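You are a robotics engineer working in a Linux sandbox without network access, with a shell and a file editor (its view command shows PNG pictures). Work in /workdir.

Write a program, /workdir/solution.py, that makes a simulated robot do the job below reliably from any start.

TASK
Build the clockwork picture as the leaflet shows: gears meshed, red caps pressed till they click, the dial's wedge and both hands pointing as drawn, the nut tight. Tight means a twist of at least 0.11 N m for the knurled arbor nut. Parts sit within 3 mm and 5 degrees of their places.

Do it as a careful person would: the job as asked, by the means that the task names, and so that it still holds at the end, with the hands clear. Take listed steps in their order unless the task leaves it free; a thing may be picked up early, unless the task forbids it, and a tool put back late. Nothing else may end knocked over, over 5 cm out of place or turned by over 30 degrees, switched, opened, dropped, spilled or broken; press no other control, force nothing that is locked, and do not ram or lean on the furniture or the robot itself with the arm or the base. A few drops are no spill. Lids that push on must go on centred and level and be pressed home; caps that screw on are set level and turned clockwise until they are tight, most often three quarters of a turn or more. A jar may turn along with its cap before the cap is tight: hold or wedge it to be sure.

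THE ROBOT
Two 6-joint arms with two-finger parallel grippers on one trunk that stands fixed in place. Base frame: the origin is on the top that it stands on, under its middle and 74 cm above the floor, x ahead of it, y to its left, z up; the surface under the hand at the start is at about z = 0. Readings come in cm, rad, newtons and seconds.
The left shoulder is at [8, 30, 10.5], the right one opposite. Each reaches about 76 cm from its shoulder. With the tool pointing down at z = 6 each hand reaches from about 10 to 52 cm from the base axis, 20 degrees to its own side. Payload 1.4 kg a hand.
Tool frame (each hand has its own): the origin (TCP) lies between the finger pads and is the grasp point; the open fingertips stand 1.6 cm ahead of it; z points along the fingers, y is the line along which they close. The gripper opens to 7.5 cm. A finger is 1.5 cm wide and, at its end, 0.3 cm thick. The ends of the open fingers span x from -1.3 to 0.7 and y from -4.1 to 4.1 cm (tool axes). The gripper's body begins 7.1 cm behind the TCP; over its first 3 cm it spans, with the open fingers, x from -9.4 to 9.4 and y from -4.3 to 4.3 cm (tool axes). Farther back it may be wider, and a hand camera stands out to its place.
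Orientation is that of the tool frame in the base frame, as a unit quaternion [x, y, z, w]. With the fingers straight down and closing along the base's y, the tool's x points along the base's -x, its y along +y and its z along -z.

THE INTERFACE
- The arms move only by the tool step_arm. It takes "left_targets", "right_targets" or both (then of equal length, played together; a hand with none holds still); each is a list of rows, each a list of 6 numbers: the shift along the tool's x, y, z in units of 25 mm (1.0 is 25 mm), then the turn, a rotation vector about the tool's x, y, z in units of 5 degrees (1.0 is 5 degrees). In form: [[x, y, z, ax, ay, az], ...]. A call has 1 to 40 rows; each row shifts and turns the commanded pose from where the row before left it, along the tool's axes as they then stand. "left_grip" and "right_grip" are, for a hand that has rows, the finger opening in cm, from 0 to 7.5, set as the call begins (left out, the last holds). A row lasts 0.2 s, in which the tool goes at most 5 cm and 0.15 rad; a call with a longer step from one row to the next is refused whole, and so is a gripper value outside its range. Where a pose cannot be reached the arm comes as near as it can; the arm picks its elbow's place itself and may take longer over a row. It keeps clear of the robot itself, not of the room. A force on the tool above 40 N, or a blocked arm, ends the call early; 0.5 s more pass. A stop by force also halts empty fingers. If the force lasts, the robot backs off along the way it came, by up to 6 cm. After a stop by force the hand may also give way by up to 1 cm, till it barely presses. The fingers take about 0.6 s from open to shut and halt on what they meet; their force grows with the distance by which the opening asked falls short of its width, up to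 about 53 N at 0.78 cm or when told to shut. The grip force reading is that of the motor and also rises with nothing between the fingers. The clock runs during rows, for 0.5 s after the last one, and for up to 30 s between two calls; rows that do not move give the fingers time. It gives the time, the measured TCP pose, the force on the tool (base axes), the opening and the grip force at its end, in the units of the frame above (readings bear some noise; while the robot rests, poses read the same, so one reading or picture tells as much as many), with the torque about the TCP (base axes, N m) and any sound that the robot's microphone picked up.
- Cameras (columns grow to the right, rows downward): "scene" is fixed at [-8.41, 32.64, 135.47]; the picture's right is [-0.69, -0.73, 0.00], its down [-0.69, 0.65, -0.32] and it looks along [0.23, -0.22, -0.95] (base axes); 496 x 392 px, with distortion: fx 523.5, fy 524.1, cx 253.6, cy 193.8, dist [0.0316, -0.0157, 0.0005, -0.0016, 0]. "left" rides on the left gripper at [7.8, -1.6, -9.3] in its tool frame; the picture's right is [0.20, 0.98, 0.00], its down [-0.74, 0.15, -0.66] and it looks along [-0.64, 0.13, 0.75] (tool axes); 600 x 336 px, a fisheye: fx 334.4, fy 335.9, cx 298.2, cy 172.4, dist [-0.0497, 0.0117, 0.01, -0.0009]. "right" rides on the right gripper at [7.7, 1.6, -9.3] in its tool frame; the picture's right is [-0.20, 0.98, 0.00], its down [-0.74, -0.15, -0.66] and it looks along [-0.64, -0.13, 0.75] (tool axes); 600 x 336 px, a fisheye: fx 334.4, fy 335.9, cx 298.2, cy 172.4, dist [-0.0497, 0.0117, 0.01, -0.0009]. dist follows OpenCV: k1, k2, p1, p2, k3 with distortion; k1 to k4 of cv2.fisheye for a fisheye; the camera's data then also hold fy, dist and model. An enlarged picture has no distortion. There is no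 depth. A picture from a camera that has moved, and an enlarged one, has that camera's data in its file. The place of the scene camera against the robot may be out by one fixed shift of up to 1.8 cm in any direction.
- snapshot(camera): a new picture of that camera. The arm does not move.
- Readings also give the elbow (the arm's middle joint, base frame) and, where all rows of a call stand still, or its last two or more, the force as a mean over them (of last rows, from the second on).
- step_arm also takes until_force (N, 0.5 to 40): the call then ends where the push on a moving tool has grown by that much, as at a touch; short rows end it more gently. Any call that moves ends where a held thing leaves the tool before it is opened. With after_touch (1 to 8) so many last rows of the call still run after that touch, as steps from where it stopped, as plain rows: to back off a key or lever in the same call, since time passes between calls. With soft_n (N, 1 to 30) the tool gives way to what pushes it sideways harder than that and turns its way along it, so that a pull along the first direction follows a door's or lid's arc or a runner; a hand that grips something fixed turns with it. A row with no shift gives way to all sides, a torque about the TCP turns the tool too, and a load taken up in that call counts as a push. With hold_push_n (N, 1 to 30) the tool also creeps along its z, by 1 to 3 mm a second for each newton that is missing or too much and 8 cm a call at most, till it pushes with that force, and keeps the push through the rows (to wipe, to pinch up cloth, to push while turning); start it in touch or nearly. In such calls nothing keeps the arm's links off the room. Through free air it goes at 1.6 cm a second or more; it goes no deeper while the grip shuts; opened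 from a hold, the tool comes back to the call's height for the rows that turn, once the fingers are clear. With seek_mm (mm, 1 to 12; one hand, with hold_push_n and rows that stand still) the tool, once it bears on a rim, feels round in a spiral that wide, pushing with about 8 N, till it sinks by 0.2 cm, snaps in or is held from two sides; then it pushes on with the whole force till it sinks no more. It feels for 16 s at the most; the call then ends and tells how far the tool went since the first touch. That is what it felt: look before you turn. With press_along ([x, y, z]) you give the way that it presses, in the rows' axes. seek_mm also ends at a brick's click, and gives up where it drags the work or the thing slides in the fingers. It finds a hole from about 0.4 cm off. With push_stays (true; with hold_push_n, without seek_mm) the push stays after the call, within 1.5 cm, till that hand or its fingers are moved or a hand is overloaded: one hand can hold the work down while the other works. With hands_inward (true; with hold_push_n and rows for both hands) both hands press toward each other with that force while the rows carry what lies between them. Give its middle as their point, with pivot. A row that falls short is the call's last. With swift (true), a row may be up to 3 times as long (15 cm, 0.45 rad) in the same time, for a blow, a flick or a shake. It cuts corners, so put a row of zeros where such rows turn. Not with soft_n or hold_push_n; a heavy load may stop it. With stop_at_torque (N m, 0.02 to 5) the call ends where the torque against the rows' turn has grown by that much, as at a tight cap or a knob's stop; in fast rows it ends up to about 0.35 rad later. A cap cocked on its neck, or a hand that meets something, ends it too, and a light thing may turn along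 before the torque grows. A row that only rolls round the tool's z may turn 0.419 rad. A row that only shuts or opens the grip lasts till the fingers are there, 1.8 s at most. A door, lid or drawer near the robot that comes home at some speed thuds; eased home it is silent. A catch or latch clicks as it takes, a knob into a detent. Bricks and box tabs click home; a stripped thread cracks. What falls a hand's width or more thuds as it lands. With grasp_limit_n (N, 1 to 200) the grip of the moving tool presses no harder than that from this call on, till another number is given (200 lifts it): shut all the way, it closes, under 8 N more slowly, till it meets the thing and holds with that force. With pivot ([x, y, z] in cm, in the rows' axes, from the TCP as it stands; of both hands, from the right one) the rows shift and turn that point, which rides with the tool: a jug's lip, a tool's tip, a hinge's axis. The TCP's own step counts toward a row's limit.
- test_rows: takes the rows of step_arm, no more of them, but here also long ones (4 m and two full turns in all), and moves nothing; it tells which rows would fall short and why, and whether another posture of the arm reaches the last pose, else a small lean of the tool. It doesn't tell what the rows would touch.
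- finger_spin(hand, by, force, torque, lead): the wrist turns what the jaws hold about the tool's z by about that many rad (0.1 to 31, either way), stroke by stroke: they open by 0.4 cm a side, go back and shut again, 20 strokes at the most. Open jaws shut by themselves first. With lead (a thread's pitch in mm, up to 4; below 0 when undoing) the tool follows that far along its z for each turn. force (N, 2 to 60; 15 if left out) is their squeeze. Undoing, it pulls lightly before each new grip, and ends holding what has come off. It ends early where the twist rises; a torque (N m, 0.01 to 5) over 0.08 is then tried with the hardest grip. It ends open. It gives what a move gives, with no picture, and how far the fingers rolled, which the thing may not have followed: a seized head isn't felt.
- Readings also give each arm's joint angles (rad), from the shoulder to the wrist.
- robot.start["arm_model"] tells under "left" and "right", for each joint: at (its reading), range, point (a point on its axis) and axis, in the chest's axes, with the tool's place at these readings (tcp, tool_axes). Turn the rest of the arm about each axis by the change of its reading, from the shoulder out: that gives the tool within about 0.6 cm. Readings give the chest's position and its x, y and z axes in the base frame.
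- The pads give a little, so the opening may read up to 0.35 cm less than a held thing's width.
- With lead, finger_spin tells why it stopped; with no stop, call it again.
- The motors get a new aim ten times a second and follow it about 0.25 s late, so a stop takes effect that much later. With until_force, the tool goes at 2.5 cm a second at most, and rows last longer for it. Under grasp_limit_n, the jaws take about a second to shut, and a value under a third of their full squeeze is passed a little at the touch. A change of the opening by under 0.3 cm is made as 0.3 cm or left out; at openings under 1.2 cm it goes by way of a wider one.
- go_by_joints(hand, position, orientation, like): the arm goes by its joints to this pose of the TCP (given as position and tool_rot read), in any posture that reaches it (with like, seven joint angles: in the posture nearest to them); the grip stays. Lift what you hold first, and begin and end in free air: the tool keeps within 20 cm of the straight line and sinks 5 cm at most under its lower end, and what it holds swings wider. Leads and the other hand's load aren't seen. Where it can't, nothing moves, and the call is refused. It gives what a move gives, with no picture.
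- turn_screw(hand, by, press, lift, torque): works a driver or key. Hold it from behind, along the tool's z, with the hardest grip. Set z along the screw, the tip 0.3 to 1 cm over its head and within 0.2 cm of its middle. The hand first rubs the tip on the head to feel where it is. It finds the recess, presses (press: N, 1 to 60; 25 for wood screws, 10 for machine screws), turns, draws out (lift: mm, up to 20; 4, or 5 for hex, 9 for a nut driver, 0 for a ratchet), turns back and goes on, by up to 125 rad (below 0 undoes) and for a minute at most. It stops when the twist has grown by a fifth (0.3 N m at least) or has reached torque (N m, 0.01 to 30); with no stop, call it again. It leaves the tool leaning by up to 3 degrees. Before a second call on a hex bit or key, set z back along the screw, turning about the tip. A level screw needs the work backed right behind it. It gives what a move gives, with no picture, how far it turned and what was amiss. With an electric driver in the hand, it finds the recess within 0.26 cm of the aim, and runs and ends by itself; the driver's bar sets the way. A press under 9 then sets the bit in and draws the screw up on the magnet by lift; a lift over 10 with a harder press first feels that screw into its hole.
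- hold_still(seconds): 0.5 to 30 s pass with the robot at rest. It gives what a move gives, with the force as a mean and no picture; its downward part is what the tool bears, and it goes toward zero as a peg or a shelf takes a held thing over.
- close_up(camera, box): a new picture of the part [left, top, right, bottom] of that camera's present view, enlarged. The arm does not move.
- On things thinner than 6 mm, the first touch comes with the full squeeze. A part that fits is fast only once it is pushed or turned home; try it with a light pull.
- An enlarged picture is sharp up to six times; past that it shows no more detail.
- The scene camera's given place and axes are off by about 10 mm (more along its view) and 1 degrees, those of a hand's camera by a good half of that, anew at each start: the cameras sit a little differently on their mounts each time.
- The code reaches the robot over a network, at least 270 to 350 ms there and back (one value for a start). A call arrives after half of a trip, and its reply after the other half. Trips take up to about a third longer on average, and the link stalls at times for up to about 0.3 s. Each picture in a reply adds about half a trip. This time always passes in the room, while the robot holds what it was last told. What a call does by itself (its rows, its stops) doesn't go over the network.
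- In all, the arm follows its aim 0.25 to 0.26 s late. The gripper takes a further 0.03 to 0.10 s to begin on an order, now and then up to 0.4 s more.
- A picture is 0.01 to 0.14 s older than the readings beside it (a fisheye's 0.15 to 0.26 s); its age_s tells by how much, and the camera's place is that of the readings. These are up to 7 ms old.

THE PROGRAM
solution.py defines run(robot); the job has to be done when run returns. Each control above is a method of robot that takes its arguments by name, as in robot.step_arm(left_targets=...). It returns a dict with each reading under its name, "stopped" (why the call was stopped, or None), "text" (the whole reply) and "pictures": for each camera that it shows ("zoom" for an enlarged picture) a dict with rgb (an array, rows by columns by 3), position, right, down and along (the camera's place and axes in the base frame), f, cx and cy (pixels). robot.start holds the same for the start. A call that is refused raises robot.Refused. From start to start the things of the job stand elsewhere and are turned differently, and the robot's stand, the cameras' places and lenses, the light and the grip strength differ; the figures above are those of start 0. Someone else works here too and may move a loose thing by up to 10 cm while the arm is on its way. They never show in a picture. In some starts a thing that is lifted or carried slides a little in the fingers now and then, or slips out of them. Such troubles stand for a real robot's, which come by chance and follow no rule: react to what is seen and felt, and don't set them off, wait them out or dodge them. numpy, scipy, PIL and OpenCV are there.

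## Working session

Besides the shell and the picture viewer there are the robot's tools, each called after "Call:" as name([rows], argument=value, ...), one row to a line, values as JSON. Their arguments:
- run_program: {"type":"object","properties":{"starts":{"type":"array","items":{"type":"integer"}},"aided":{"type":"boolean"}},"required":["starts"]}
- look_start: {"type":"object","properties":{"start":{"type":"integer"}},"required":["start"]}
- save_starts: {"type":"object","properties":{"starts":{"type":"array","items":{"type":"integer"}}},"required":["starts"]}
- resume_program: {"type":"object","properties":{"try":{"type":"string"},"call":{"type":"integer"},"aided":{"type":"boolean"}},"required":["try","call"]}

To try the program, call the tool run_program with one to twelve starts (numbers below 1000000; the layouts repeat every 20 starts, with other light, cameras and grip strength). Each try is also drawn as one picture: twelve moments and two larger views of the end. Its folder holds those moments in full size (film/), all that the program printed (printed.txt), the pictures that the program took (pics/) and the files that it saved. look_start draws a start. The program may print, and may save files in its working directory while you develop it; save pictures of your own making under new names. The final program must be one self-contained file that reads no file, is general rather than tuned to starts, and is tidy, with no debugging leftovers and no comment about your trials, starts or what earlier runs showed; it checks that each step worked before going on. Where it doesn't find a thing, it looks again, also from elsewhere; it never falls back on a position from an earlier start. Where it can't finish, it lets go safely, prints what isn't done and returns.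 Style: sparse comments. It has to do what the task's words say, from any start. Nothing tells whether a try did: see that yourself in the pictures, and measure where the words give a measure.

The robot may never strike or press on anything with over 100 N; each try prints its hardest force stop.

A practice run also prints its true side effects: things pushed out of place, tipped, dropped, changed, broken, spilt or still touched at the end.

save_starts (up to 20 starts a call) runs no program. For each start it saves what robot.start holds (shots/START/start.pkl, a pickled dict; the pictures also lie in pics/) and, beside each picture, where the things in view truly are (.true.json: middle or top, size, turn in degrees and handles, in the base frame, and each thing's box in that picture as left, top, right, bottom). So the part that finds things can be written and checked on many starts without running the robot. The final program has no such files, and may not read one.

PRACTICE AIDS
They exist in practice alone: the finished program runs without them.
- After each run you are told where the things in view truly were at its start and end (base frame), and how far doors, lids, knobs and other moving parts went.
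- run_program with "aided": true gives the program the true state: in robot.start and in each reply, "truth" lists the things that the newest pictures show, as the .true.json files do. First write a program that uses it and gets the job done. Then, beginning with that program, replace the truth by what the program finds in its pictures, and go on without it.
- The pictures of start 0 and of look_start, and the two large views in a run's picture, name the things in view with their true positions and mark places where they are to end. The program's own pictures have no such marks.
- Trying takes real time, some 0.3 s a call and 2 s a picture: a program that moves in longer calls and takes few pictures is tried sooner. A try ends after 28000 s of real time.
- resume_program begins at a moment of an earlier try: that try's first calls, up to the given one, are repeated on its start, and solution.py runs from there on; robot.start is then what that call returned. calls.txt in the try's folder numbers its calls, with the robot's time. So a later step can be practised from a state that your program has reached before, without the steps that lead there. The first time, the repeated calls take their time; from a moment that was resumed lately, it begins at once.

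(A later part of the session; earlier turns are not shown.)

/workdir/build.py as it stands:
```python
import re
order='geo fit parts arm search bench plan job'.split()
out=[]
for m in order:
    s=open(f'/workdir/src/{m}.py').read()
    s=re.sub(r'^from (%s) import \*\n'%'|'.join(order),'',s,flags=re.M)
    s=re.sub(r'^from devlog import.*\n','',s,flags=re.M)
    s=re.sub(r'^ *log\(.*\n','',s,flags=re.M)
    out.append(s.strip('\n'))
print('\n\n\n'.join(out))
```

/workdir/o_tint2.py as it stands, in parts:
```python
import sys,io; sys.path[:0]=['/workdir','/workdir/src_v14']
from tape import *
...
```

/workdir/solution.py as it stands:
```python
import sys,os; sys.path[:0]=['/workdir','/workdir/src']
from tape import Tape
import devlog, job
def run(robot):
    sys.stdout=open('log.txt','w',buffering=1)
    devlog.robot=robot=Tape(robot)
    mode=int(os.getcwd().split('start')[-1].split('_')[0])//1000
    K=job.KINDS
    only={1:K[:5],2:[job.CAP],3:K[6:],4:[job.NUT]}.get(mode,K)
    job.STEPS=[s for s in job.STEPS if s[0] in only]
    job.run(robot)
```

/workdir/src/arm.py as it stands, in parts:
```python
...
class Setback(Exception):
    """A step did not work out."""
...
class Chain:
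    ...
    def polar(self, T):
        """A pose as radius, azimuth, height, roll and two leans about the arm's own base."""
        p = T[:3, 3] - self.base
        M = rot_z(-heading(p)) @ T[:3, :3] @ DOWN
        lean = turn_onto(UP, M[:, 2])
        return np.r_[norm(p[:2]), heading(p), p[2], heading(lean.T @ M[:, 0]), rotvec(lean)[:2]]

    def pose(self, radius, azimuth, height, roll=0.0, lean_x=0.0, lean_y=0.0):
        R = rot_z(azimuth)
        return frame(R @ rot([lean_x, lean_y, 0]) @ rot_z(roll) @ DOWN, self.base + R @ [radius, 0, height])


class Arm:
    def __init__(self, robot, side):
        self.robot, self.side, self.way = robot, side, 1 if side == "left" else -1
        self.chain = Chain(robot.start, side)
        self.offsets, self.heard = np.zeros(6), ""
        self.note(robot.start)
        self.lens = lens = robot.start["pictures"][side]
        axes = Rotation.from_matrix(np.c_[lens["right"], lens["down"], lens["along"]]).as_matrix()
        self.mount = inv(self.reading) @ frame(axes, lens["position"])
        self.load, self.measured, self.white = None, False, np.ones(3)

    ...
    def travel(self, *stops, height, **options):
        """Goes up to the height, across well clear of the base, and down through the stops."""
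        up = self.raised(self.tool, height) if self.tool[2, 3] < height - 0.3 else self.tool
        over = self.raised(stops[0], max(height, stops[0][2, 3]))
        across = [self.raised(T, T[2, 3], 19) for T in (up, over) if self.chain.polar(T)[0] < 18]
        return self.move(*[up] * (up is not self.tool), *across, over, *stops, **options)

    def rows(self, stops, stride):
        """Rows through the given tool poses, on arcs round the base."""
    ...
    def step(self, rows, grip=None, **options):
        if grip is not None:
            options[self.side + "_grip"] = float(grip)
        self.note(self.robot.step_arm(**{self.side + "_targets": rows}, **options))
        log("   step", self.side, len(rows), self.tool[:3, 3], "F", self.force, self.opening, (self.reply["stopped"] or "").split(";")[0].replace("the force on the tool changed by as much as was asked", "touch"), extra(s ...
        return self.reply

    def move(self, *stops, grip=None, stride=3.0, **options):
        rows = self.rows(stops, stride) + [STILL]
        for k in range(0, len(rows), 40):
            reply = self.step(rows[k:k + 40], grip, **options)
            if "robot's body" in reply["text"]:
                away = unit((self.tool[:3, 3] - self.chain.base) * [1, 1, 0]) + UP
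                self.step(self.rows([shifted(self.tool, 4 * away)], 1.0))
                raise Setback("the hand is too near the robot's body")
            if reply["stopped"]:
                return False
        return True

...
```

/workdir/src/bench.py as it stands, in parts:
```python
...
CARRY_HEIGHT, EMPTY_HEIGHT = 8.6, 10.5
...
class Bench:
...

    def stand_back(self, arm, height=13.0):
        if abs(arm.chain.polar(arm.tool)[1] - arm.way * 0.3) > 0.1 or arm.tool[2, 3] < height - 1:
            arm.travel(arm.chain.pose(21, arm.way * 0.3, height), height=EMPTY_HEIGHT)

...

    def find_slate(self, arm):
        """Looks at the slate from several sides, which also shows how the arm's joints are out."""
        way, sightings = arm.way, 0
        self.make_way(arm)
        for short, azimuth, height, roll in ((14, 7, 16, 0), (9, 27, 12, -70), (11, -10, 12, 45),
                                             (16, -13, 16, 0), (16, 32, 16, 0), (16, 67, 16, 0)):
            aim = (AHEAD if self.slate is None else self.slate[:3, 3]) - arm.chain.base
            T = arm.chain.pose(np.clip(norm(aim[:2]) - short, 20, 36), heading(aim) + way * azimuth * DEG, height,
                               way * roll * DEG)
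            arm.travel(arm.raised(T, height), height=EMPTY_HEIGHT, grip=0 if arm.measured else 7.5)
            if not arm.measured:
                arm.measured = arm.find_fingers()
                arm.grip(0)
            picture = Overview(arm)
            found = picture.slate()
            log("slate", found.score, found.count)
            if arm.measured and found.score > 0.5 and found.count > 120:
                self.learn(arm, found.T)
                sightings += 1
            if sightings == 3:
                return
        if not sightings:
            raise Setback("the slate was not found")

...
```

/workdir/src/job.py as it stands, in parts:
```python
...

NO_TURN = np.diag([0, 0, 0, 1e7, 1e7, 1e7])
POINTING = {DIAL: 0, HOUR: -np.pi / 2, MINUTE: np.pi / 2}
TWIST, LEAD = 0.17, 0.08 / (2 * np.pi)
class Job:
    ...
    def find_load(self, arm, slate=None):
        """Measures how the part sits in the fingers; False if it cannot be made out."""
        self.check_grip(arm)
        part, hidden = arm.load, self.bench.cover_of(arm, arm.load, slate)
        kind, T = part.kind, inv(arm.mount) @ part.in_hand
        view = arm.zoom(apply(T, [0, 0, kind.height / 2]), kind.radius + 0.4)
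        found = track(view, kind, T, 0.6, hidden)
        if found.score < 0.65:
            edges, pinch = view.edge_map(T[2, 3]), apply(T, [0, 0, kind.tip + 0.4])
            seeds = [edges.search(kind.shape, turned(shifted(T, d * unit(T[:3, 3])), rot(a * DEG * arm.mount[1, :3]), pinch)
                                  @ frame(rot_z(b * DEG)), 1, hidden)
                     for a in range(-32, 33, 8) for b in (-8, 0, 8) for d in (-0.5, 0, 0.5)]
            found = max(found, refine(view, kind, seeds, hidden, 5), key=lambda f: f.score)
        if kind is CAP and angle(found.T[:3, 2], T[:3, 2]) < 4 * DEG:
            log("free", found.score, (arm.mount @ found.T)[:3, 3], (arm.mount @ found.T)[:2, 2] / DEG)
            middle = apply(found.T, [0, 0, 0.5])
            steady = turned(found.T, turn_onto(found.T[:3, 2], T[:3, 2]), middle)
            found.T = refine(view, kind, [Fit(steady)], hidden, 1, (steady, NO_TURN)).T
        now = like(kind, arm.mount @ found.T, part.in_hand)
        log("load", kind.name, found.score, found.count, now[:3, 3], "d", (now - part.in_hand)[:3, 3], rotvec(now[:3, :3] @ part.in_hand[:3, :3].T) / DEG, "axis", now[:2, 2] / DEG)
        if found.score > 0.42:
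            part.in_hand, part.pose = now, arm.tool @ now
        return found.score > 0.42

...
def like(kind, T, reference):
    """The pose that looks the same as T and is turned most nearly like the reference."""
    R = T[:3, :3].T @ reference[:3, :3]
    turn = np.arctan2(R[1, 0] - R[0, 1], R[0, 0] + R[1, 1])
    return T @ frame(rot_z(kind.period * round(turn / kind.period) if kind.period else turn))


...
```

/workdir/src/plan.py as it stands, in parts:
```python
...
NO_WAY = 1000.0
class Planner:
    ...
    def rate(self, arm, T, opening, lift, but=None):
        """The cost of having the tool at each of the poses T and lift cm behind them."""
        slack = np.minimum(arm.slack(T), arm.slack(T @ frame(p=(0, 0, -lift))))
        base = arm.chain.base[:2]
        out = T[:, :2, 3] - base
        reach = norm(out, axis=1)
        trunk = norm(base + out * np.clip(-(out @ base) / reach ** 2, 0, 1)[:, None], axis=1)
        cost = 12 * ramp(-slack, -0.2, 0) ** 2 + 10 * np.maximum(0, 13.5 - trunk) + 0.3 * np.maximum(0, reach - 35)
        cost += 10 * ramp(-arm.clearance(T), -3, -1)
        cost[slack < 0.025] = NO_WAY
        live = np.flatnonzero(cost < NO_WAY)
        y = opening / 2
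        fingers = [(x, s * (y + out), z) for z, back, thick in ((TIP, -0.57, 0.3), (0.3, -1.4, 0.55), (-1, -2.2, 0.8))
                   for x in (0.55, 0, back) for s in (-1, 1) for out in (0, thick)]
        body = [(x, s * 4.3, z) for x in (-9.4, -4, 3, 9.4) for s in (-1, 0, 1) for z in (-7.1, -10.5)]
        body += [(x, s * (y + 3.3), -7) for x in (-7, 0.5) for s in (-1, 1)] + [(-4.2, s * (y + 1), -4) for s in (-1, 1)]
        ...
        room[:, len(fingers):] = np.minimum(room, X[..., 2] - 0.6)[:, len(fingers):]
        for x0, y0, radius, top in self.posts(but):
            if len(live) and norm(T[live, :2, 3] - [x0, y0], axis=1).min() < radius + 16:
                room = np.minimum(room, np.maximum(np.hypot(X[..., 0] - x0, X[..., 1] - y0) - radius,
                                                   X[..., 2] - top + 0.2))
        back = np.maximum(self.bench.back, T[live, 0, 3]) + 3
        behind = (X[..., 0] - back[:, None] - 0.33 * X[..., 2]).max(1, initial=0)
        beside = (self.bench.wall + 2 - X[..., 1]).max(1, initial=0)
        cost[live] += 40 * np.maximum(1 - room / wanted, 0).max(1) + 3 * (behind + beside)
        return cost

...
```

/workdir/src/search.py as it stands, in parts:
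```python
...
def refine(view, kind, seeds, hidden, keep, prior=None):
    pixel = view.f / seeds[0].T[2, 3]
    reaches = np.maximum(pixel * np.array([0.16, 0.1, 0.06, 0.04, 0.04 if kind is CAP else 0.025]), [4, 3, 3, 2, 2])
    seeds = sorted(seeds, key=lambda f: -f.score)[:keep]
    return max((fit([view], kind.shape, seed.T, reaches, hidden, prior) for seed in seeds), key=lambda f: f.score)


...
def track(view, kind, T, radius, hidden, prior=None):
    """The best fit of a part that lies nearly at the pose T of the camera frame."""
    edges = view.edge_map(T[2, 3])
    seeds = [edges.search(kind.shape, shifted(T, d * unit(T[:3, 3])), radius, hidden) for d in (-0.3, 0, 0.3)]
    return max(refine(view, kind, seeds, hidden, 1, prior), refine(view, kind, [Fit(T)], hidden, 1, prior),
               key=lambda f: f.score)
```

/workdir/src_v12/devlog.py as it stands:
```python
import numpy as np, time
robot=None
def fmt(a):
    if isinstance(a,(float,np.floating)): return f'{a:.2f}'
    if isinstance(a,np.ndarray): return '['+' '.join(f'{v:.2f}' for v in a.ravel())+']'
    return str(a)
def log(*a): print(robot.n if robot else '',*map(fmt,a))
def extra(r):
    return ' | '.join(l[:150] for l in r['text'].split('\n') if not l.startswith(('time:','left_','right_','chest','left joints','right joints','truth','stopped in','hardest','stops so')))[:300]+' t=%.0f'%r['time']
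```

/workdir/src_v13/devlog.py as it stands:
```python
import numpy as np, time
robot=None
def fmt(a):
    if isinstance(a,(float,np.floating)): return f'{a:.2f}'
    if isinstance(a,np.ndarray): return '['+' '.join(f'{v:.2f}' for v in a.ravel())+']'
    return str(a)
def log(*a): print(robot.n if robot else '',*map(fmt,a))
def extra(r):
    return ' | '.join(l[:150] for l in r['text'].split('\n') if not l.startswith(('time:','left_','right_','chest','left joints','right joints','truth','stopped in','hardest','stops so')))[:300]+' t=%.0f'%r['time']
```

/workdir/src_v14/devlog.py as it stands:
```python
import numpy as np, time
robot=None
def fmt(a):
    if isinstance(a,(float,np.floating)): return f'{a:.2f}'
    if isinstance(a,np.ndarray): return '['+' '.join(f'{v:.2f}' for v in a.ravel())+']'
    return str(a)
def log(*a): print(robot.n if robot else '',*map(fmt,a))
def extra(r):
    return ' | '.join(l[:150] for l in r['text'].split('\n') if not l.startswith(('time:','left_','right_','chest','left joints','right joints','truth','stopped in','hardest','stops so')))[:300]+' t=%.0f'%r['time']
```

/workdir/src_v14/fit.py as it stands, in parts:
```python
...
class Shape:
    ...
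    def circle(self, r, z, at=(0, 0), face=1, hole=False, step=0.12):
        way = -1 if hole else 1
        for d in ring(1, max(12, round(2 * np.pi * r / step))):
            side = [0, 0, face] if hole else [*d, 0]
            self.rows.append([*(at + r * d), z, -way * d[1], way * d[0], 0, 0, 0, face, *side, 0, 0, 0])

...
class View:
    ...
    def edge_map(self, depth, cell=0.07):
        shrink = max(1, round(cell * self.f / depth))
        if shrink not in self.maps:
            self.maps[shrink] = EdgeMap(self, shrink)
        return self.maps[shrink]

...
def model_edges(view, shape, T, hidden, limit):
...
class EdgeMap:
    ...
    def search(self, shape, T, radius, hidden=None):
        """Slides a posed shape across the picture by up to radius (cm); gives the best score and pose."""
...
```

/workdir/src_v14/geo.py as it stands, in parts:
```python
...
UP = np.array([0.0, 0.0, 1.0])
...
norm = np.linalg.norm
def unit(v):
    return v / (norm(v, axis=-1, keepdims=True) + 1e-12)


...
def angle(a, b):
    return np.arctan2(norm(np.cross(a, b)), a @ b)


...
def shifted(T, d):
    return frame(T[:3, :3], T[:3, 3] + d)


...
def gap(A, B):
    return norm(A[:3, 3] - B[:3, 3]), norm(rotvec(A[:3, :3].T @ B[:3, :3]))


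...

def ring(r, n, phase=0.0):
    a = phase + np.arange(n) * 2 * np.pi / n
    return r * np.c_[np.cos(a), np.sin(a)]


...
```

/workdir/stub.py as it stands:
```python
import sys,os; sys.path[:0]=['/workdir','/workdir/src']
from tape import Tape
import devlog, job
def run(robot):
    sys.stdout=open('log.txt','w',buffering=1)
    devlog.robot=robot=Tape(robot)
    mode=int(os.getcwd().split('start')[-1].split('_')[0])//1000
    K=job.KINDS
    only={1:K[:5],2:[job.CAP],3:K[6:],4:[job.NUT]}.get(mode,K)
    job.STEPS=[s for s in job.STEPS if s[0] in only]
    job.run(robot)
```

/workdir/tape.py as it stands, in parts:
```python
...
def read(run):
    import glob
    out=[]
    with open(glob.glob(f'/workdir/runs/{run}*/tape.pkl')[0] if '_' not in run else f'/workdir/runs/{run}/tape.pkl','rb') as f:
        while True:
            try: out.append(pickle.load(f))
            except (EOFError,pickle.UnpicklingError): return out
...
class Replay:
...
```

```bash
cd /workdir && python - <<'EOF'
p='src/geo.py'; s=open(p).read()
s=s.replace('''def ring(r''','''def off_line(points, a, b):
    """The distance, seen from above, of points from the line between a and b."""
    p, d = (points - a)[..., :2], (b - a)[..., :2]
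    return norm(p - d * np.clip((p * d).sum(-1) / (d * d).sum(-1), 0, 1)[..., None], axis=-1)


def ring(r''')
open(p,'w').write(s)
p='src/plan.py'; s=open(p).read()
s=s.replace('''        base = arm.chain.base[:2]
        out = T[:, :2, 3] - base
        reach = norm(out, axis=1)
        trunk = norm(base + out * np.clip(-(out @ base) / reach ** 2, 0, 1)[:, None], axis=1)
''','''        reach = norm((T[:, :3, 3] - arm.chain.base)[:, :2], axis=1)
        trunk = off_line(np.zeros(3), arm.chain.base, T[:, :3, 3])
''')
s=s.replace('''        cost[live] += 40 * np.maximum(1 - room / wanted, 0).max(1) + 3 * (behind + beside)
''','''        other = self.bench.other(arm)
        apart = off_line(X, other.chain.base, other.parked[:3, 3]).min(1, initial=np.inf)
        cost[live] += 40 * np.maximum(1 - room / wanted, 0).max(1) + 3 * (behind + beside)
        cost[live] += 8 * np.maximum(0, 16 - apart) + NO_WAY * (apart < 10)
''')
open(p,'w').write(s)
p='src/bench.py'; s=open(p).read()
a=s.index('    def stand_back'); b=s.index('    def find_slate')
s=s[:a]+'''    def other(self, arm):
        return self.right if arm is self.left else self.left

    def stand_back(self, arm):
        if gap(arm.tool, arm.parked)[0] > 2:
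            arm.travel(arm.parked, height=EMPTY_HEIGHT)

    def make_way(self, arm):
        self.stand_back(self.other(arm))

'''+s[b:]
open(p,'w').write(s)
p='src/arm.py'; s=open(p).read()
s=s.replace('''        self.offsets, self.heard''','''        self.parked = self.chain.pose(21, 0.3 * self.way, 13)
        self.offsets, self.heard''')
s=s.replace('''            if "robot's body" in reply["text"]:
                away = unit((self.tool[:3, 3] - self.chain.base) * [1, 1, 0]) + UP
                self.step(self.rows([shifted(self.tool, 4 * away)], 1.0))
                raise Setback("the hand is too near the robot's body")
''','''            if "would meet" in reply["text"]:
                out = (self.tool[:3, 3] - self.chain.base) * [1, 1, 0]
                self.step(self.rows([shifted(self.tool, 4 * (UP + np.sign(24 - norm(out)) * unit(out)))], 1.0))
                raise Setback("the hand is too near the robot itself")
''')
open(p,'w').write(s)
EOF
python o_plan2.py | tail -20; grep -n "PECK\|SETBACK\|off \|load hour\|choose hour\|halfway" runs/018_start3006/log.txt | sed -n '/choose hour/,/halfway/p' | cut -c1-200 | head -50
```

```text
0 13 ['silver gear r11.2 tilt0 l direct0 roll8 lean[-4.  29.7] clr2.1', 'cap r15.0 tilt0 r direct1 roll-64 lean[0. 0.] clr3.2']
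1 14 ['cap r14.4 tilt0 r direct0 roll64 lean[0. 0.] clr2.7', 'cap r12.7 tilt0 r direct1 roll66 lean[9.1 4.1] clr1.5']
2 14 ['silver gear r13.6 tilt0 l direct1 roll64 lean[0. 0.] clr1.9']
3 14 []
4 14 ['cap r13.7 tilt180 r direct0 roll24 lean[12.1 27.4] clr5.5']
5 14 []
6 14 ['silver gear r15.6 tilt0 l direct1 roll58 lean[0. 0.] clr4.2', 'black gear r15.7 tilt18 l direct1 roll-65 lean[16.3  7.6] clr4.5', 'hour hand r13.5 tilt0 r direct1 roll-61 lean[ 8.8 -4.8] clr1.3', 'cap r12.0 tilt180 r direct0 roll5 lean[ 2.4 29.9] clr2.4', 'nut r12.1 tilt0 r direct0 roll-10 lean[-5.1 29.6] clr1.9']
7 14 []
8 14 []
9 14 ['blue gear r12.5 tilt0 l direct1 roll-60 lean[8.7 5. ] clr1.5']
10 14 ['blue gear r15.6 tilt0 l direct1 roll-60 lean[0. 0.] clr2.4']
11 14 ['blue gear r14.5 tilt0 l direct1 roll-68 lean[0. 0.] clr2.5']
12 14 ['blue gear r15.4 tilt0 l direct1 roll-69 lean[0. 0.] clr3.3']
13 14 []
14 14 ['silver gear r15.8 tilt0 l direct1 roll-60 lean[0. 0.] clr2.2']
15 14 []
16 14 ['silver gear r9.9 tilt0 l direct0 roll26 lean[-13.3  26.9] clr2.6']
17 14 ['black gear r14.9 tilt0 l direct1 roll64 lean[0. 0.] clr3.2', 'hour hand r15.3 tilt0 r direct1 roll-62 lean[0. 0.] clr3.7', 'cap r14.8 tilt0 r direct0 roll-62 lean[0. 0.] clr3.1']
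18 14 ['cap r14.9 tilt0 r direct0 roll-62 lean[0. 0.] clr3.2', 'cap r13.1 tilt0 r direct0 roll-71 lean[-9.5  3.2] clr1.4']
19 13 []
114:78 choose hour hand [(93, 'r', False), (42, 'r', True)]
117:80 choose hour hand [(92, 'r', False), (45, 'r', True)]
124:86 load hour hand 0.81 88.77 [-0.02 -0.01 1.94] d [-0.04 -0.01 -0.01] [0.15 0.14 0.90] axis [-9.90 -0.00]
129:89 load hour hand 0.80 87.00 [-0.02 -0.01 1.95] d [-0.00 -0.00 0.00] [-0.24 -0.04 -0.12] axis [-9.86 -0.22]
130:89 off [0.12 -0.25 4.07] [-0.81 0.60 0.56]
133:92 load hour hand 0.79 86.27 [-0.02 -0.01 1.94] d [0.00 0.00 -0.00] [-0.02 0.09 -0.12] axis [-9.95 -0.22]
134:92 off [0.18 0.09 2.93] [-0.34 -0.47 0.12]
137:95 load hour hand 0.79 85.75 [-0.02 -0.01 1.94] d [-0.00 -0.00 0.00] [-0.00 -0.02 -0.10] axis [-9.92 -0.20]
138:95 off [0.03 0.06 3.02] [0.36 0.12 -0.11]
141:98 load hour hand 0.77 24.49 [-0.28 -0.06 2.48] d [-0.26 -0.05 0.54] [-1.07 3.33 -2.55] axis [-13.21 -0.74]
142:98 off [-0.31 0.30 -0.40] [-1.97 -2.70 2.56]
143:98 PECK hour hand 0 [-0.31 0.30 -0.40] 
146:101 load hour hand 0.83 46.70 [0.01 0.00 1.91] d [0.29 0.06 -0.57] [2.38 -2.78 8.51] axis [-10.42 -0.17]
147:101 off [-0.05 0.03 0.35] [2.05 2.95 -8.38]
148:101 PECK hour hand 1 [-0.05 0.03 0.35] 
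151:104 load hour hand 0.78 47.10 [-0.00 0.00 1.92] d [-0.01 -0.00 0.01] [0.58 -0.11 3.14] axis [-10.30 -0.16]
152:104 off [-0.04 0.03 0.42] [0.71 0.65 -4.21]
153:104 PECK hour hand 2 [-0.04 0.03 0.42] 
156:107 load hour hand 0.70 12.67 [-0.42 -0.11 2.83] d [-0.42 -0.11 0.90] [-1.75 9.34 -5.80] axis [-19.34 -0.35]
157:107 off [-0.61 0.40 -0.84] [-2.51 -4.18 1.82]
158:107 PECK hour hand 3 [-0.61 0.40 -0.84] 
159:107 SETBACK the hour hand does not go on 
163:109 halfway 19.74 642 31.52 [17.93 1.36 2.52 -0.93 -0.28 -0.20]
174:119 choose hour hand [(118, 'l', False), (62, 'l', True), (75, 'r', False), (26, 'r', True)]
177:121 choose hour hand [(127, 'l', False), (70, 'l', True), (81, 'r', False), (26, 'r', True)]
185:128 load hour hand 0.76 90.09 [0.04 0.01 1.85] d [0.02 0.01 -0.01] [-2.49 -1.26 -4.12] axis [-8.60 -1.80]
190:131 load hour hand 0.73 86.06 [0.04 0.01 1.84] d [0.01 0.00 -0.01] [0.16 0.03 -0.03] axis [-8.63 -1.64]
191:131 off [-0.12 -0.05 4.05] [2.09 2.65 -0.17]
194:134 load hour hand 0.75 88.46 [0.03 0.00 1.87] d [-0.01 -0.01 0.03] [0.19 -0.05 0.05] axis [-8.58 -1.46]
195:134 off [-0.08 0.06 3.04] [-0.02 -0.25 0.17]
198:137 load hour hand 0.82 40.95 [0.04 -0.00 1.85] d [0.01 -0.01 -0.01] [0.62 0.28 0.77] axis [-8.84 -0.96]
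199:137 off [0.02 0.01 -0.07] [0.17 -0.49 -0.54]
200:137 PECK hour hand 0 [0.02 0.01 -0.07] 
224:154 off [0.41 0.09 3.45] [0.50 -0.25 0.21]
228:157 off [-0.01 -0.05 2.39] [0.02 0.33 0.61]
232:160 off [0.03 -0.11 -0.11] [-1.87 0.11 -0.01]
233:160 PECK minute hand 0 [0.03 -0.11 -0.11] 
256:176 off [-0.00 0.12 2.31] [-0.93 0.19 0.24]
260:179 off [-0.15 -0.24 1.00] [-0.78 0.28 0.02]
264:182 off [0.01 -0.05 1.34] [-0.20 -0.13 0.01]
268:185 off [-0.00 0.03 0.46] [0.14 -0.20 0.15]
269:185 PECK nut 0 [-0.00 0.03 0.46] 
```

```bash
cd /workdir && sed -n 95,264p src/fit.py
```

```text
def hull(points):
    return np.unique(ConvexHull(points).equations.round(4), axis=0)


def prism(poly, z0, z1):
    return hull(np.vstack([np.c_[poly, np.full(len(poly), z)] for z in (z0, z1)]))


def screen(solids):
    """A test for points in the camera frame that lie behind any of the (pose, hull) solids."""
    planes = [np.c_[eq[:, :3] @ T[:3, :3].T, eq[:, 3] - eq[:, :3] @ T[:3, :3].T @ T[:3, 3] - 0.06] for T, eq in solids]

    def hidden(P):
        out = np.zeros(len(P), bool)
        for eq in planes:
            rate = P @ eq[:, :3].T
            t = -eq[:, 3] / np.where(rate == 0, 1e-9, rate)
            out |= np.where(rate < 0, t, 0).max(axis=1) < np.minimum(np.where(rate < 0, 1, t).min(axis=1), 1)
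        return out

    return hidden


class View:
    """An enlarged picture, which is a plain pinhole image."""

    def __init__(self, picture):
        self.rgb = picture["rgb"]
        self.f = picture["f"]
        self.c = np.array([picture["cx"], picture["cy"]]) - 0.5
        self.size = np.array(self.rgb.shape[1::-1])
        raw = self.rgb.astype(np.float32)
        self.fine = cv2.GaussianBlur(raw, (0, 0), 0.8)
        self.coarse = cv2.GaussianBlur(raw, (0, 0), 1.6)
        self.maps = {}
        self.grain = max(0.25, 1.5 * float(np.median(np.abs(np.diff(self.fine[::3], axis=1)))))

    def edge_map(self, depth, cell=0.07):
        shrink = max(1, round(cell * self.f / depth))
        if shrink not in self.maps:
            self.maps[shrink] = EdgeMap(self, shrink)
        return self.maps[shrink]

    def project(self, X):
        return X[..., :2] / np.maximum(X[..., 2:], 0.3) * self.f + self.c

    def ray(self, uv):
        xy = (np.asarray(uv, float) - self.c) / self.f
        return np.concatenate([xy, np.ones_like(xy[..., :1])], axis=-1)

    def inside(self, uv, margin=3):
        return ((uv > margin) & (uv < self.size - 1 - margin)).all(axis=-1)

    def sample(self, uv, image=None):
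        flat = uv.reshape(len(uv), -1, 2).astype(np.float32)
        got = cv2.remap(self.fine if image is None else image, flat, None, cv2.INTER_LINEAR,
                        borderMode=cv2.BORDER_REPLICATE)
        return got.reshape(uv.shape[:-1] + got.shape[2:])

    def edges(self, uv, n, reach, colour):
        """The three strongest edges across each model edge: their offsets in pixels and their weights."""
        stride = 1.0 if reach <= 9 else 2.0
        s = np.arange(-int(reach / stride) - 2, int(reach / stride) + 3) * stride
        along = np.c_[-n[:, 1], n[:, 0]][:, None, None] * (np.array([-1.5, 0, 1.5]) * stride)[:, None]
        strip = self.sample((uv[:, None] + s[:, None] * n[:, None])[:, :, None] + along,
                            self.fine if stride == 1 else self.coarse)
        profile = strip.mean(axis=2)
        g = (profile[:, 2:] - profile[:, :-2]) / 2
        sideways = norm(strip[:, 1:-1, 2] - strip[:, 1:-1, 0], axis=2) / 3
        size = norm(g, axis=2)
        strength = np.where(colour.any(axis=1)[:, None], -(g * colour[:, None]).sum(2), size)
        a, b, c = strength[:, :-2], strength[:, 1:-1], strength[:, 2:]
        peak = (b > a) & (b >= c) & (b > 1.5 * self.grain) & (sideways[:, 1:-1] < 0.7 * size[:, 1:-1])
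        where = s[2:-2] + stride * 0.5 * (a - c) / np.minimum(a - 2 * b + c, -1e-6)
        floor = 3 * self.grain + 0.012 * profile[:, 2:-2].sum(2) / 3
        nearby = cv2.dilate(b, np.ones((1, 9), np.uint8))
        weight = np.where(peak, b * b / (b * b + floor * floor + np.maximum(nearby * nearby - 2 * b * b, 0)), 0)
        best = np.argsort(-np.where(peak, b, 0), axis=1)[:, :3]
        return np.take_along_axis(where, best, 1), np.take_along_axis(weight, best, 1)


class Fit:
    def __init__(self, T, score=0.0, count=0, info=None):
        self.T, self.score, self.count, self.info = T, score, count, info


def model_edges(view, shape, T, hidden, limit):
    X, D, C = shape.visible(T)
    P = apply(T, X)
    uv = view.project(P)
    keep = view.inside(uv) & (P[:, 2] > 2)
    if hidden is not None:
        keep[keep] = ~hidden(P[keep])
    keep = np.flatnonzero(keep)
    if len(keep) > limit:
        keep = keep[np.linspace(0, len(keep) - 1, limit).astype(int)]
    X, P, uv = X[keep], P[keep], uv[keep]
    t = unit(view.project(P + 0.01 * D[keep] @ T[:3, :3].T) - uv)
    return X, uv, np.c_[-t[:, 1], t[:, 0]], C[keep]


def fit(views, shape, T, reaches=(12, 6, 3, 2), hidden=None, prior=None, limit=500):
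    """Refines the pose T of a shape in the camera frame by drawing its edges onto those of the pictures.

    prior is (pose, 6 x 6 stiffness) over shifts and turns along the camera's axes.
    """
    result = Fit(T)
    for reach in reaches:
        parts = []
        for view in views:
            X, uv, n, colour = model_edges(view, shape, T, hidden, limit)
            if len(X) > 5:
                offsets, weights = view.edges(uv, n, max(reach, 3), colour)
                parts.append((X, n, ((uv - view.c) * n).sum(1)[:, None] + offsets, weights, np.full(len(X), view.f)))
        if not parts:
            return Fit(T)
        X, n, seen, weights, f = (np.concatenate(a) for a in zip(*parts))
        rows = np.arange(len(X))
        for sigma in reach * np.array([0.7, 0.5, 0.35, 0.3]):
            P = apply(T, X)
            xy = P[:, :2] / P[:, 2:]
            miss = seen - (f * (xy * n).sum(1))[:, None]
            pull = weights / (1 + (miss / sigma) ** 2) ** 2
            pick = pull.argmax(axis=1)
            w, r = pull[rows, pick] / max(1.0, sigma) ** 2, miss[rows, pick]
            grad = np.c_[n, -(xy * n).sum(1)] * (f / P[:, 2])[:, None]
            J = np.c_[grad, np.cross(P - T[:3, 3], grad)]
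            info = J.T @ (J * w[:, None])
            H, g = info + np.diag([3.0, 3, 3, 10, 10, 10]), J.T @ (w * r)
            if prior is not None:
                off = np.r_[prior[0][:3, 3] - T[:3, 3], rotvec(prior[0][:3, :3] @ T[:3, :3].T)]
                H, g = H + prior[1], g + prior[1] @ off
            d = np.linalg.solve(H, g)
            T = frame(rot(d[3:]) @ T[:3, :3], T[:3, 3] + d[:3])
        match = (weights * np.exp(-0.5 * (miss / max(0.9, 0.3 * reach)) ** 2)).max(axis=1)
        result = Fit(T, match.mean(), match.sum(), info)
    return result


class EdgeMap:
    """How strongly each place of a picture looks like an edge of each of 12 directions."""

    def __init__(self, view, shrink):
        self.view, self.shrink = weakref.proxy(view), shrink
        small = cv2.resize(view.fine, None, fx=1 / shrink, fy=1 / shrink, interpolation=cv2.INTER_AREA)
        gx, gy = (cv2.Sobel(small, cv2.CV_32F, a, 1 - a, scale=0.125) for a in (1, 0))
        xx, yy, xy = (gx * gx).sum(2), (gy * gy).sum(2), (gx * gy).sum(2)
        total = xx + yy + (2 + 2 * view.grain + 0.035 * small.mean(2)) ** 2
        maps = []
        for a in np.arange(12) * 2 * np.pi / 12:
            m = np.maximum(((xx - yy) * np.float32(np.cos(a)) + 2 * xy * np.float32(np.sin(a))) / total, 0)
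            maps.append(cv2.GaussianBlur(m * m, (0, 0), 0.7))
        self.maps, self.windows = np.array(maps), {}

    def search(self, shape, T, radius, hidden=None):
        """Slides a posed shape across the picture by up to radius (cm); gives the best score and pose."""
        X, uv, n, _ = model_edges(self.view, shape, T, hidden, 160)
        if len(X) < 12:
            return Fit(T)
        depth = apply(T, X)[:, 2].mean()
        reach = 4 * int(np.ceil(radius * self.view.f / depth / self.shrink / 4))
        if reach not in self.windows:
            padded = np.pad(self.maps, ((0, 0), (reach, reach + 1), (reach, reach + 1)))
            self.windows[reach] = np.lib.stride_tricks.sliding_window_view(padded, (2 * reach + 1,) * 2, (1, 2))
        at = np.round((uv + 0.5) / self.shrink - 0.5).astype(int)
        k = np.round(np.arctan2(n[:, 1], n[:, 0]) / np.pi * 12).astype(int) % 12
        score = self.windows[reach][k, at[:, 1], at[:, 0]].mean(axis=0)
        i, j = np.unravel_index(score.argmax(), score.shape)
        d = np.array([j - reach, i - reach, 0]) * self.shrink * depth / self.view.f
        return Fit(shifted(T, d), score[i, j], len(X))
```

```bash
cd /workdir && cat > o_loadstat.py <<'EOF'
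import glob,re,numpy as np,collections
S=collections.defaultdict(list)
for f in sorted(glob.glob('runs/01[68]*/log.txt')):
    for l in open(f):
        m=re.match(r'(\d+) load ([a-z ]+) (\S+) (\S+) \[.*?\] d \[(.*?)\] \[(.*?)\]',l)
        if m:
            d=np.array(m[5].split(),float); r=np.array(m[6].split(),float)
            S[m[2]].append((float(m[3]),float(m[4]),np.linalg.norm(d)))
            if np.linalg.norm(d)>0.4 or float(m[4])<25: print(f[5:-8],l.strip()[:150])
for k,v in S.items(): print(k,len(v),np.quantile(np.array(v),[0,.02,.1,.5],axis=0)[:,:2].T.round(2).tolist())
EOF
python o_loadstat.py
```

```text
016_start5017 165 load blue gear 0.84 223.03 [0.04 -0.00 2.75] d [-0.01 0.01 0.46] [-0.45 -0.73 -0.64] axis [0.91 -0.16]
016_start5020 296 load cap 0.76 61.62 [0.77 0.13 1.46] d [0.26 0.13 -0.43] [-0.00 0.00 0.00] axis [-49.55 -0.00]
016_start5021 363 load hour hand 0.59 56.27 [0.26 0.07 1.48] d [0.27 0.07 -0.31] [-0.40 2.85 -0.23] axis [-2.92 -0.67]
016_start5021 366 load hour hand 0.74 50.88 [0.01 -0.01 1.79] d [-0.25 -0.07 0.31] [0.86 -0.53 -1.20] axis [-2.39 0.25]
018_start3006 98 load hour hand 0.77 24.49 [-0.28 -0.06 2.48] d [-0.26 -0.05 0.54] [-1.07 3.33 -2.55] axis [-13.21 -0.74]
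018_start3006 101 load hour hand 0.83 46.70 [0.01 0.00 1.91] d [0.29 0.06 -0.57] [2.38 -2.78 8.51] axis [-10.42 -0.17]
018_start3006 107 load hour hand 0.70 12.67 [-0.42 -0.11 2.83] d [-0.42 -0.11 0.90] [-1.75 9.34 -5.80] axis [-19.34 -0.35]
018_start3006 112 load hour hand 0.75 80.61 [0.04 -0.01 1.89] d [0.46 0.10 -0.94] [-0.15 -5.83 -3.20] axis [-13.77 0.43]
brass gear 75 [[0.77, 0.79, 0.83, 0.85], [287.03, 301.1, 307.83, 324.88]]
silver gear 76 [[0.62, 0.71, 0.74, 0.82], [127.75, 141.1, 149.68, 165.7]]
copper gear 73 [[0.74, 0.76, 0.79, 0.83], [240.19, 240.44, 247.97, 264.34]]
black gear 73 [[0.65, 0.67, 0.7, 0.75], [85.8, 93.8, 101.14, 117.03]]
blue gear 75 [[0.74, 0.75, 0.77, 0.83], [178.78, 190.33, 198.46, 211.58]]
cap 352 [[0.64, 0.71, 0.73, 0.79], [36.4, 45.67, 46.98, 51.58]]
dial 69 [[0.68, 0.68, 0.72, 0.76], [205.72, 215.7, 219.55, 240.28]]
hour hand 75 [[0.58, 0.59, 0.64, 0.71], [12.67, 32.39, 44.85, 92.96]]
minute hand 65 [[0.6, 0.64, 0.67, 0.74], [59.8, 72.54, 87.4, 125.68]]
nut 55 [[0.74, 0.76, 0.78, 0.82], [81.3, 84.87, 88.68, 93.91]]
```

```bash
cd /workdir && cat > o_track.py <<'EOF'
import sys,io; sys.path[:0]=['/workdir','/workdir/src']
from tape import *
import devlog, search, bench, job, arm as A
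from job import *
for m in (search,bench,job,A,sys.modules['plan']): m.log=lambda *a:None
run,lo,hi=sys.argv[1],int(sys.argv[2]),int(sys.argv[3])
mode=int(run.split('start')[-1])//1000; K=job.KINDS
only={1:K[:5],2:[job.CAP],3:K[6:],4:[job.NUT]}.get(mode,K); job.STEPS=[s for s in job.STEPS if s[0] in only]
ims=[]
def tr(view, kind, T, radius, hidden, prior=None):
    edges = view.edge_map(T[2, 3])
    seeds = [edges.search(kind.shape, shifted(T, d * unit(T[:3, 3])), radius, hidden) for d in (-0.3, 0, 0.3)]
    a,b=refine(view, kind, seeds, hidden, 1, prior), refine(view, kind, [Fit(T)], hidden, 1, prior)
    if robot.n>=lo:
        print(robot.n,kind.name,'moved %.2f %.0f %.2f'%(a.score,a.count,gap(a.T,T)[0]),'stay %.2f %.0f %.2f'%(b.score,b.count,gap(b.T,T)[0]))
        im=view.rgb.copy()
        for f,c in((a,(255,0,0)),(b,(0,255,0))):
            for u in model_edges(view,kind.shape,f.T,hidden,500)[1]: cv2.circle(im,tuple(int(x) for x in u),1,c,-1)
        ims.append(cv2.resize(im,(420,420)))
    return max(a,b,key=lambda f:f.score)
job.track=tr
robot=Replay(run,hi); devlog.robot=robot
try: job.run(robot)
except Done as e: print(e)
cv2.imwrite('v/track.png',np.hstack(ims[:4])[...,::-1])
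EOF
python o_track.py 018_start3006 95 107
```

```text
diverged at 34: step_arm vs close_upTraceback (most recent call last):
  File "/workdir/o_track.py", line 25, in <module>
    cv2.imwrite('v/track.png',np.hstack(ims[:4])[...,::-1])
                              ~~~~~~~~~^^^^^^^^^
    return _nx.concatenate(arrs, 1, dtype=dtype, casting=casting)
           ~~~~~~~~~~~~~~~^^^^^^^^^^^^^^^^^^^^^^^^^^^^^^^^^^^^^^^
ValueError: need at least one array to concatenate
```

```bash
cd /workdir && rm -rf /tmp/s18 && cp -r src /tmp/s18 && python - <<'EOF'
p='/tmp/s18/bench.py'; s=open(p).read()
s=s.replace("if gap(arm.tool, arm.parked)[0] > 2:","if abs(arm.chain.polar(arm.tool)[1] - arm.way * 0.3) > 0.1 or arm.tool[2, 3] < 12:")
open(p,'w').write(s)
s=open('stub.py').read()
s=s.replace("    devlog.robot=","    import shutil; shutil.copytree('/workdir/src','src',dirs_exist_ok=True,ignore=shutil.ignore_patterns('__pycache__'))\n    devlog.robot=")
open('stub.py','w').write(s)
EOF
cp stub.py solution.py; sed -i "s#'/workdir/src'\]#'/tmp/s18']#" o_track.py; python o_track.py 018_start3006 95 107
```

```text
95 hour hand moved 0.79 86 0.00 stay 0.79 86 0.00
98 hour hand moved 0.77 24 0.63 stay 0.77 24 0.60
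101 hour hand moved 0.83 47 0.64 stay 0.83 47 0.70
104 hour hand moved 0.78 47 0.02 stay 0.66 51 0.01
107 hour hand moved 0.70 13 1.00 stay 0.63 12 0.91
hour hand: the hour hand does not go on
end
```

View /workdir/v/track.png

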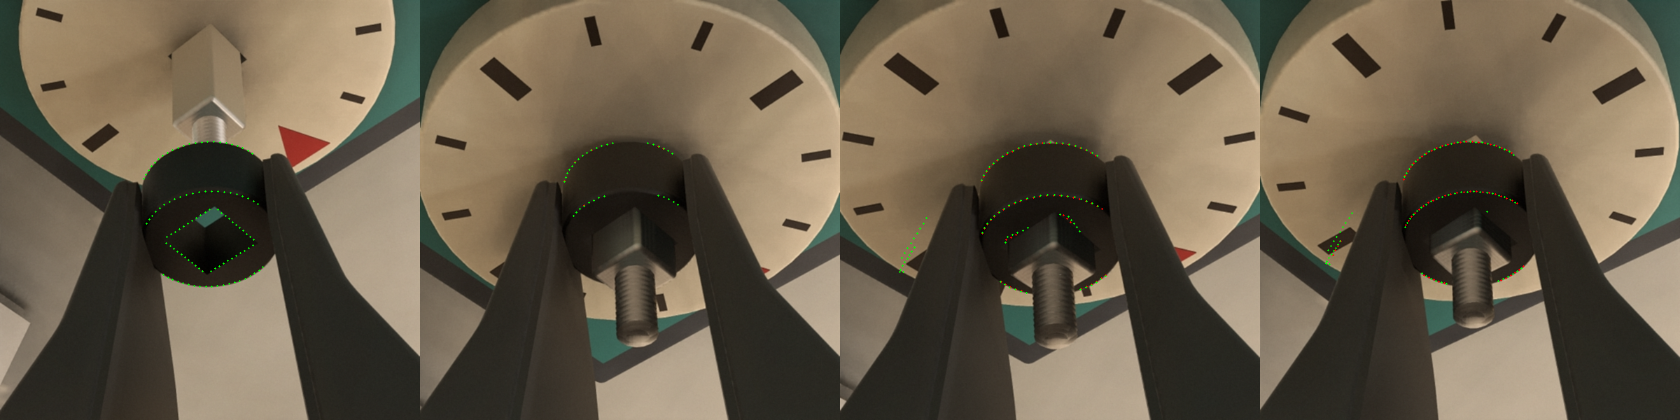

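```bash
cd /workdir && python - <<'EOF'
for p in ('src/job.py','/tmp/s18/job.py'):
    s=open(p).read()
    s=s.replace('''NO_TURN = np.diag([0, 0, 0, 1e7, 1e7, 1e7])
''','''NO_TURN, SIDEWAYS_ONLY = np.diag([0, 0, 0, 1e7, 1e7, 1e7]), np.diag([0, 0, 1e7, 1e7, 1e7, 1e7])
''')
    s=s.replace('''        if kind is CAP and angle(found.T[:3, 2], T[:3, 2]) < 4 * DEG:
            log("free"''','''        shift, turn = gap(like(kind, found.T, T), T)
        if shift > 0.15 or turn > 2 * DEG:
            unmoved = refine(view, kind, [Fit(T)], hidden, 1, (T, SIDEWAYS_ONLY))
            log("unmoved", shift, turn / DEG, found.score, found.count, unmoved.score, unmoved.count)
            if found.score * found.count < 1.15 * unmoved.score * unmoved.count:
                found = unmoved
        if kind is CAP and angle(found.T[:3, 2], T[:3, 2]) < 4 * DEG:
            log("free"''')
    open(p,'w').write(s)
EOF
cat > o_rep.py <<'EOF'
import sys,io; src=sys.argv[1]; sys.path[:0]=['/workdir',src]
from tape import *
import devlog, job
run,hi=sys.argv[2],int(sys.argv[3])
mode=int(run.split('start')[-1])//1000; K=job.KINDS
only={1:K[:5],2:[job.CAP],3:K[6:],4:[job.NUT]}.get(mode,K); job.STEPS=[s for s in job.STEPS if s[0] in only]
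robot=Replay(run,hi); devlog.robot=robot
try: job.run(robot)
except Done as e: print(e)
EOF
(OMP_NUM_THREADS=1 python o_rep.py /tmp/s18 018_start3006 107 | grep "unmoved\|PECK\|diverg\|SETB" | cut -c1-150 > /tmp/a & OMP_NUM_THREADS=1 python o_rep.py /tmp/s18 018_start3019 265 | grep "unmoved\|PECK\|diverg\|SETB" | cut -c1-150 > /tmp/b; wait); cat /tmp/a; echo; cat /tmp/b;  (OMP_NUM_THREADS=1 python o_rep.py /tmp/s18 018_start1020 307 | grep "unmoved\|diverg\|SETB" | cut -c1-150 > /tmp/a & OMP_NUM_THREADS=1 python o_rep.py /tmp/s18 018_start2001 265 | grep "unmoved\|diverg\|SETB" | cut -c1-150 > /tmp/b; wait); cat /tmp/a; echo; cat /tmp/b
```

```text
74 PECK dial 0 [0.02 0.03 0.12] 
98 unmoved 0.60 4.33 0.77 24.49 0.65 29.13
98 PECK hour hand 0 [-0.03 0.07 0.08] 
diverged at 100: step_arm vs close_up

74 PECK dial 0 [0.04 -0.03 -0.06] 
87 unmoved 0.15 5.53 0.68 88.37 0.44 59.09
90 unmoved 0.12 2.40 0.79 105.43 0.67 85.84
114 PECK hour hand 0 [-0.06 -0.01 -0.10] 
140 PECK minute hand 0 [-0.03 0.02 -0.04] 
diverged at 151: step_arm vs close_up
159 unmoved 0.05 2.03 0.74 117.27 0.38 59.82
160 SETBACK the black gear left the fingers 
171 unmoved 0.08 4.73 0.73 110.84 0.34 52.76
174 unmoved 0.19 1.22 0.77 117.87 0.42 64.98
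195 unmoved 0.03 3.48 0.86 222.58 0.27 69.77

62 SETBACK the cap is not where it was 
73 unmoved 0.07 3.22 0.79 51.45 0.66 43.24
76 unmoved 0.02 3.11 0.76 48.54 0.69 45.85
79 unmoved 0.02 3.09 0.71 47.13 0.63 41.40
96 unmoved 0.10 5.13 0.79 52.62 0.71 46.14
118 unmoved 0.04 2.12 0.78 52.38 0.73 48.88
121 unmoved 0.06 3.37 0.71 47.03 0.60 39.46
137 unmoved 0.06 2.90 0.78 50.55 0.67 42.63
140 unmoved 0.02 2.91 0.80 51.41 0.71 44.97
143 unmoved 0.02 3.07 0.80 50.09 0.71 44.44
155 unmoved 0.13 2.34 0.79 48.75 0.61 36.92
diverged at 157: step_arm vs close_up
```

```bash
cd /workdir && sed -n 1,94p src/fit.py; cat src/devlog.py; python build.py > /tmp/sol.py; awk 'length>120{print NR": "length}' /tmp/sol.py; cat > lint.py <<'EOF'
import ast,sys,collections
src=open(sys.argv[1]).read(); t=ast.parse(src)
loads=collections.Counter(n.id for n in ast.walk(t) if isinstance(n,ast.Name) and isinstance(n.ctx,ast.Load))
attrs=collections.Counter(n.attr for n in ast.walk(t) if isinstance(n,ast.Attribute) and isinstance(n.ctx,ast.Load))
for n in ast.walk(t):
    if isinstance(n,(ast.Import,ast.ImportFrom)):
        for a in n.names:
            if not loads[(a.asname or a.name).split('.')[0]]: print('import',a.name)
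    if isinstance(n,(ast.FunctionDef,ast.ClassDef)) and not n.name.startswith('__') and not loads[n.name] and not attrs[n.name]: print('unused def',n.name)
    if isinstance(n,ast.Attribute) and isinstance(n.ctx,ast.Store) and not attrs[n.attr]: print('unused attr',n.attr)
    if isinstance(n,ast.FunctionDef):
        L={m.id for m in ast.walk(n) if isinstance(m,ast.Name) and isinstance(m.ctx,ast.Load)}
        S={m.id for m in ast.walk(n) if isinstance(m,ast.Name) and isinstance(m.ctx,ast.Store)}|{a.arg for a in n.args.args}
        for v in S-L-{'_','self'}: print('unused local',n.name,v)
for n in t.body:
    if isinstance(n,ast.Assign):
        for m in ast.walk(n):
            if isinstance(m,ast.Name) and isinstance(m.ctx,ast.Store) and not loads[m.id]: print('unused global',m.id)
EOF
python lint.py /tmp/sol.py
```

```text
from geo import *


class Shape:
    """Edges of a rigid thing in its own frame, and a height map that says what hides them."""

    def __init__(self):
        self.rows, self.soft, self.cones = [], [], []
        self.heights = None

    def outline(self, poly, z, face=1, step=0.12, colour=(0, 0, 0), wall=True, trim=0.0):
        """Edge of a level face. The polygon runs anticlockwise round the material."""
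        for a, b in zip(poly, np.roll(poly, -1, axis=0)):
            length = norm(b - a)
            t = (b - a) / length
            n = max(1, round((length - 2 * trim) / step))
            side = [t[1], -t[0], 0] if wall else [0, 0, face]
            for s in trim + (np.arange(n) + 0.5) / n * (length - 2 * trim):
                self.rows.append([*(a + s * t), z, *t, 0, 0, 0, face, *side, *colour])

    def circle(self, r, z, at=(0, 0), face=1, hole=False, step=0.12):
        way = -1 if hole else 1
        for d in ring(1, max(12, round(2 * np.pi * r / step))):
            side = [0, 0, face] if hole else [*d, 0]
            self.rows.append([*(at + r * d), z, -way * d[1], way * d[0], 0, 0, 0, face, *side, 0, 0, 0])

    def lathe(self, profile, step=0.07):
        """A convex body of revolution, given as (radius, height) from the bottom's middle to the top's."""
        profile = np.array(profile, float)
        along = unit(np.diff(profile, axis=0))
        for (r, z), s, t in zip(profile[1:-1], along, along[1:]):
            for d in ring(1, max(12, round(2 * np.pi * r / step))):
                row = [*(r * d), z, -d[1], d[0], 0, *(s[1] * d), -s[0], *(t[1] * d), -t[0], 0, 0, 0]
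                (self.rows if s @ t < 0.8 else self.soft).append(row)
        self.cones += [(np.zeros(2), *a, *b) for a, b in zip(profile, profile[1:]) if b[1] > a[1] + 0.01]

    def barrel(self, r, z0, z1, at=(0, 0)):
        self.cones.append((np.array(at, float), r, z0, r, z1))

    def corners(self, poly, z0, z1, step=0.15):
        for before, a, after in zip(np.roll(poly, 1, axis=0), poly, np.roll(poly, -1, axis=0)):
            s, t = unit(a - before), unit(after - a)
            for z in np.arange(z0 + step, z1 - step / 2, step):
                self.rows.append([*a, z, 0, 0, 1, s[1], -s[0], 0, t[1], -t[0], 0, 0, 0, 0])

    def line(self, a, b, step=0.12):
        a, b = np.array(a, float), np.array(b, float)
        n = max(1, round(norm(b - a) / step))
        for s in (np.arange(n) + 0.5) / n:
            self.rows.append([*(a + s * (b - a)), *unit(b - a), 1, 0, 0, 0, 0, -1, 0, 0, 0])

    def solid(self, layers, radius):
        self.span, self.cell = radius + 0.2, 0.02
        n = int(2 * self.span / self.cell)
        self.heights = np.full((n, n), -9, np.float32)
        for poly, z in layers:
            cv2.fillPoly(self.heights, [np.round((poly + self.span) / self.cell * 16).astype(np.int32)], z, shift=4)
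        self.heights = cv2.erode(self.heights, np.ones((5, 5), np.uint8))
        self.top = max(z for _, z in layers)

    def done(self):
        self.rows, self.soft = np.array(self.rows, float), np.array(self.soft, float).reshape(-1, 15)
        return self

    def hides(self, X, eye):
        if self.heights is None or eye[2] < self.top:
            return np.zeros(len(X), bool)
        ray = (eye - X) / np.maximum(eye[2] - X[:, 2:], 1e-3)
        rise = np.maximum(self.top - X[:, 2:], 0) * np.linspace(0.05, 1, 14)
        Q = X[:, None] + ray[:, None] * rise[..., None]
        ij = np.clip(((Q[..., :2] + self.span) / self.cell + 0.5).astype(int), 0, len(self.heights) - 1)
        return (self.heights[ij[..., 1], ij[..., 0]] > Q[..., 2] + 0.02).any(axis=1)

    def visible(self, T):
        """Points, tangents and colour steps of the edges that a camera sees, with T the thing in its frame."""
        eye = inv(T)[:3, 3]
        facing = [[(e[:, k:k + 3] * unit(eye - e[:, :3])).sum(1) for k in (6, 9)] for e in (self.rows, self.soft)]
        e = np.vstack([self.rows[np.maximum(*facing[0]) > 0.08], self.soft[np.multiply(*facing[1]) < 0]])
        X, D, C = [e[:, :3]], [e[:, 3:6]], [e[:, 12:]]
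        for at, r0, z0, r1, z1 in self.cones:
            d = eye[:2] - at
            cosine = (r0 + (r1 - r0) / (z1 - z0) * (eye[2] - z0)) / (norm(d) + 1e-9)
            n = round(np.hypot(r1 - r0, z1 - z0) / 0.08)
            for way in (-1, 1) if abs(cosine) < 0.97 and n else ():
                a = heading(d) + way * np.arccos(cosine)
                ends = np.array([[at[0] + r * np.cos(a), at[1] + r * np.sin(a), z] for r, z in ((r0, z0), (r1, z1))])
                X.append(ends[0] + (np.arange(n)[:, None] + 0.5) / n * (ends[1] - ends[0]))
                D.append(np.tile(way * unit(ends[1] - ends[0]), (n, 1)))
                C.append(np.zeros((n, 3)))
        X, D, C = np.vstack(X), np.vstack(D), np.vstack(C)
        keep = ~self.hides(X, eye)
        return X[keep], D[keep], C[keep]


import numpy as np, time
robot=None
def fmt(a):
    if isinstance(a,(float,np.floating)): return f'{a:.2f}'
    if isinstance(a,np.ndarray): return '['+' '.join(f'{v:.2f}' for v in a.ravel())+']'
    return str(a)
def log(*a): print(robot.n if robot else '',*map(fmt,a))
def extra(r):
    return ' | '.join(l[:150] for l in r['text'].split('\n') if not l.startswith(('time:','left_','right_','chest','left joints','right joints','truth','stopped in','hardest','stops so')))[:300]+' t=%.0f'%r['time']
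638: 123
1093: 123
1166: 121
1200: 122
1205: 121
1342: 124
1432: 124
unused def run
unused attr info
```

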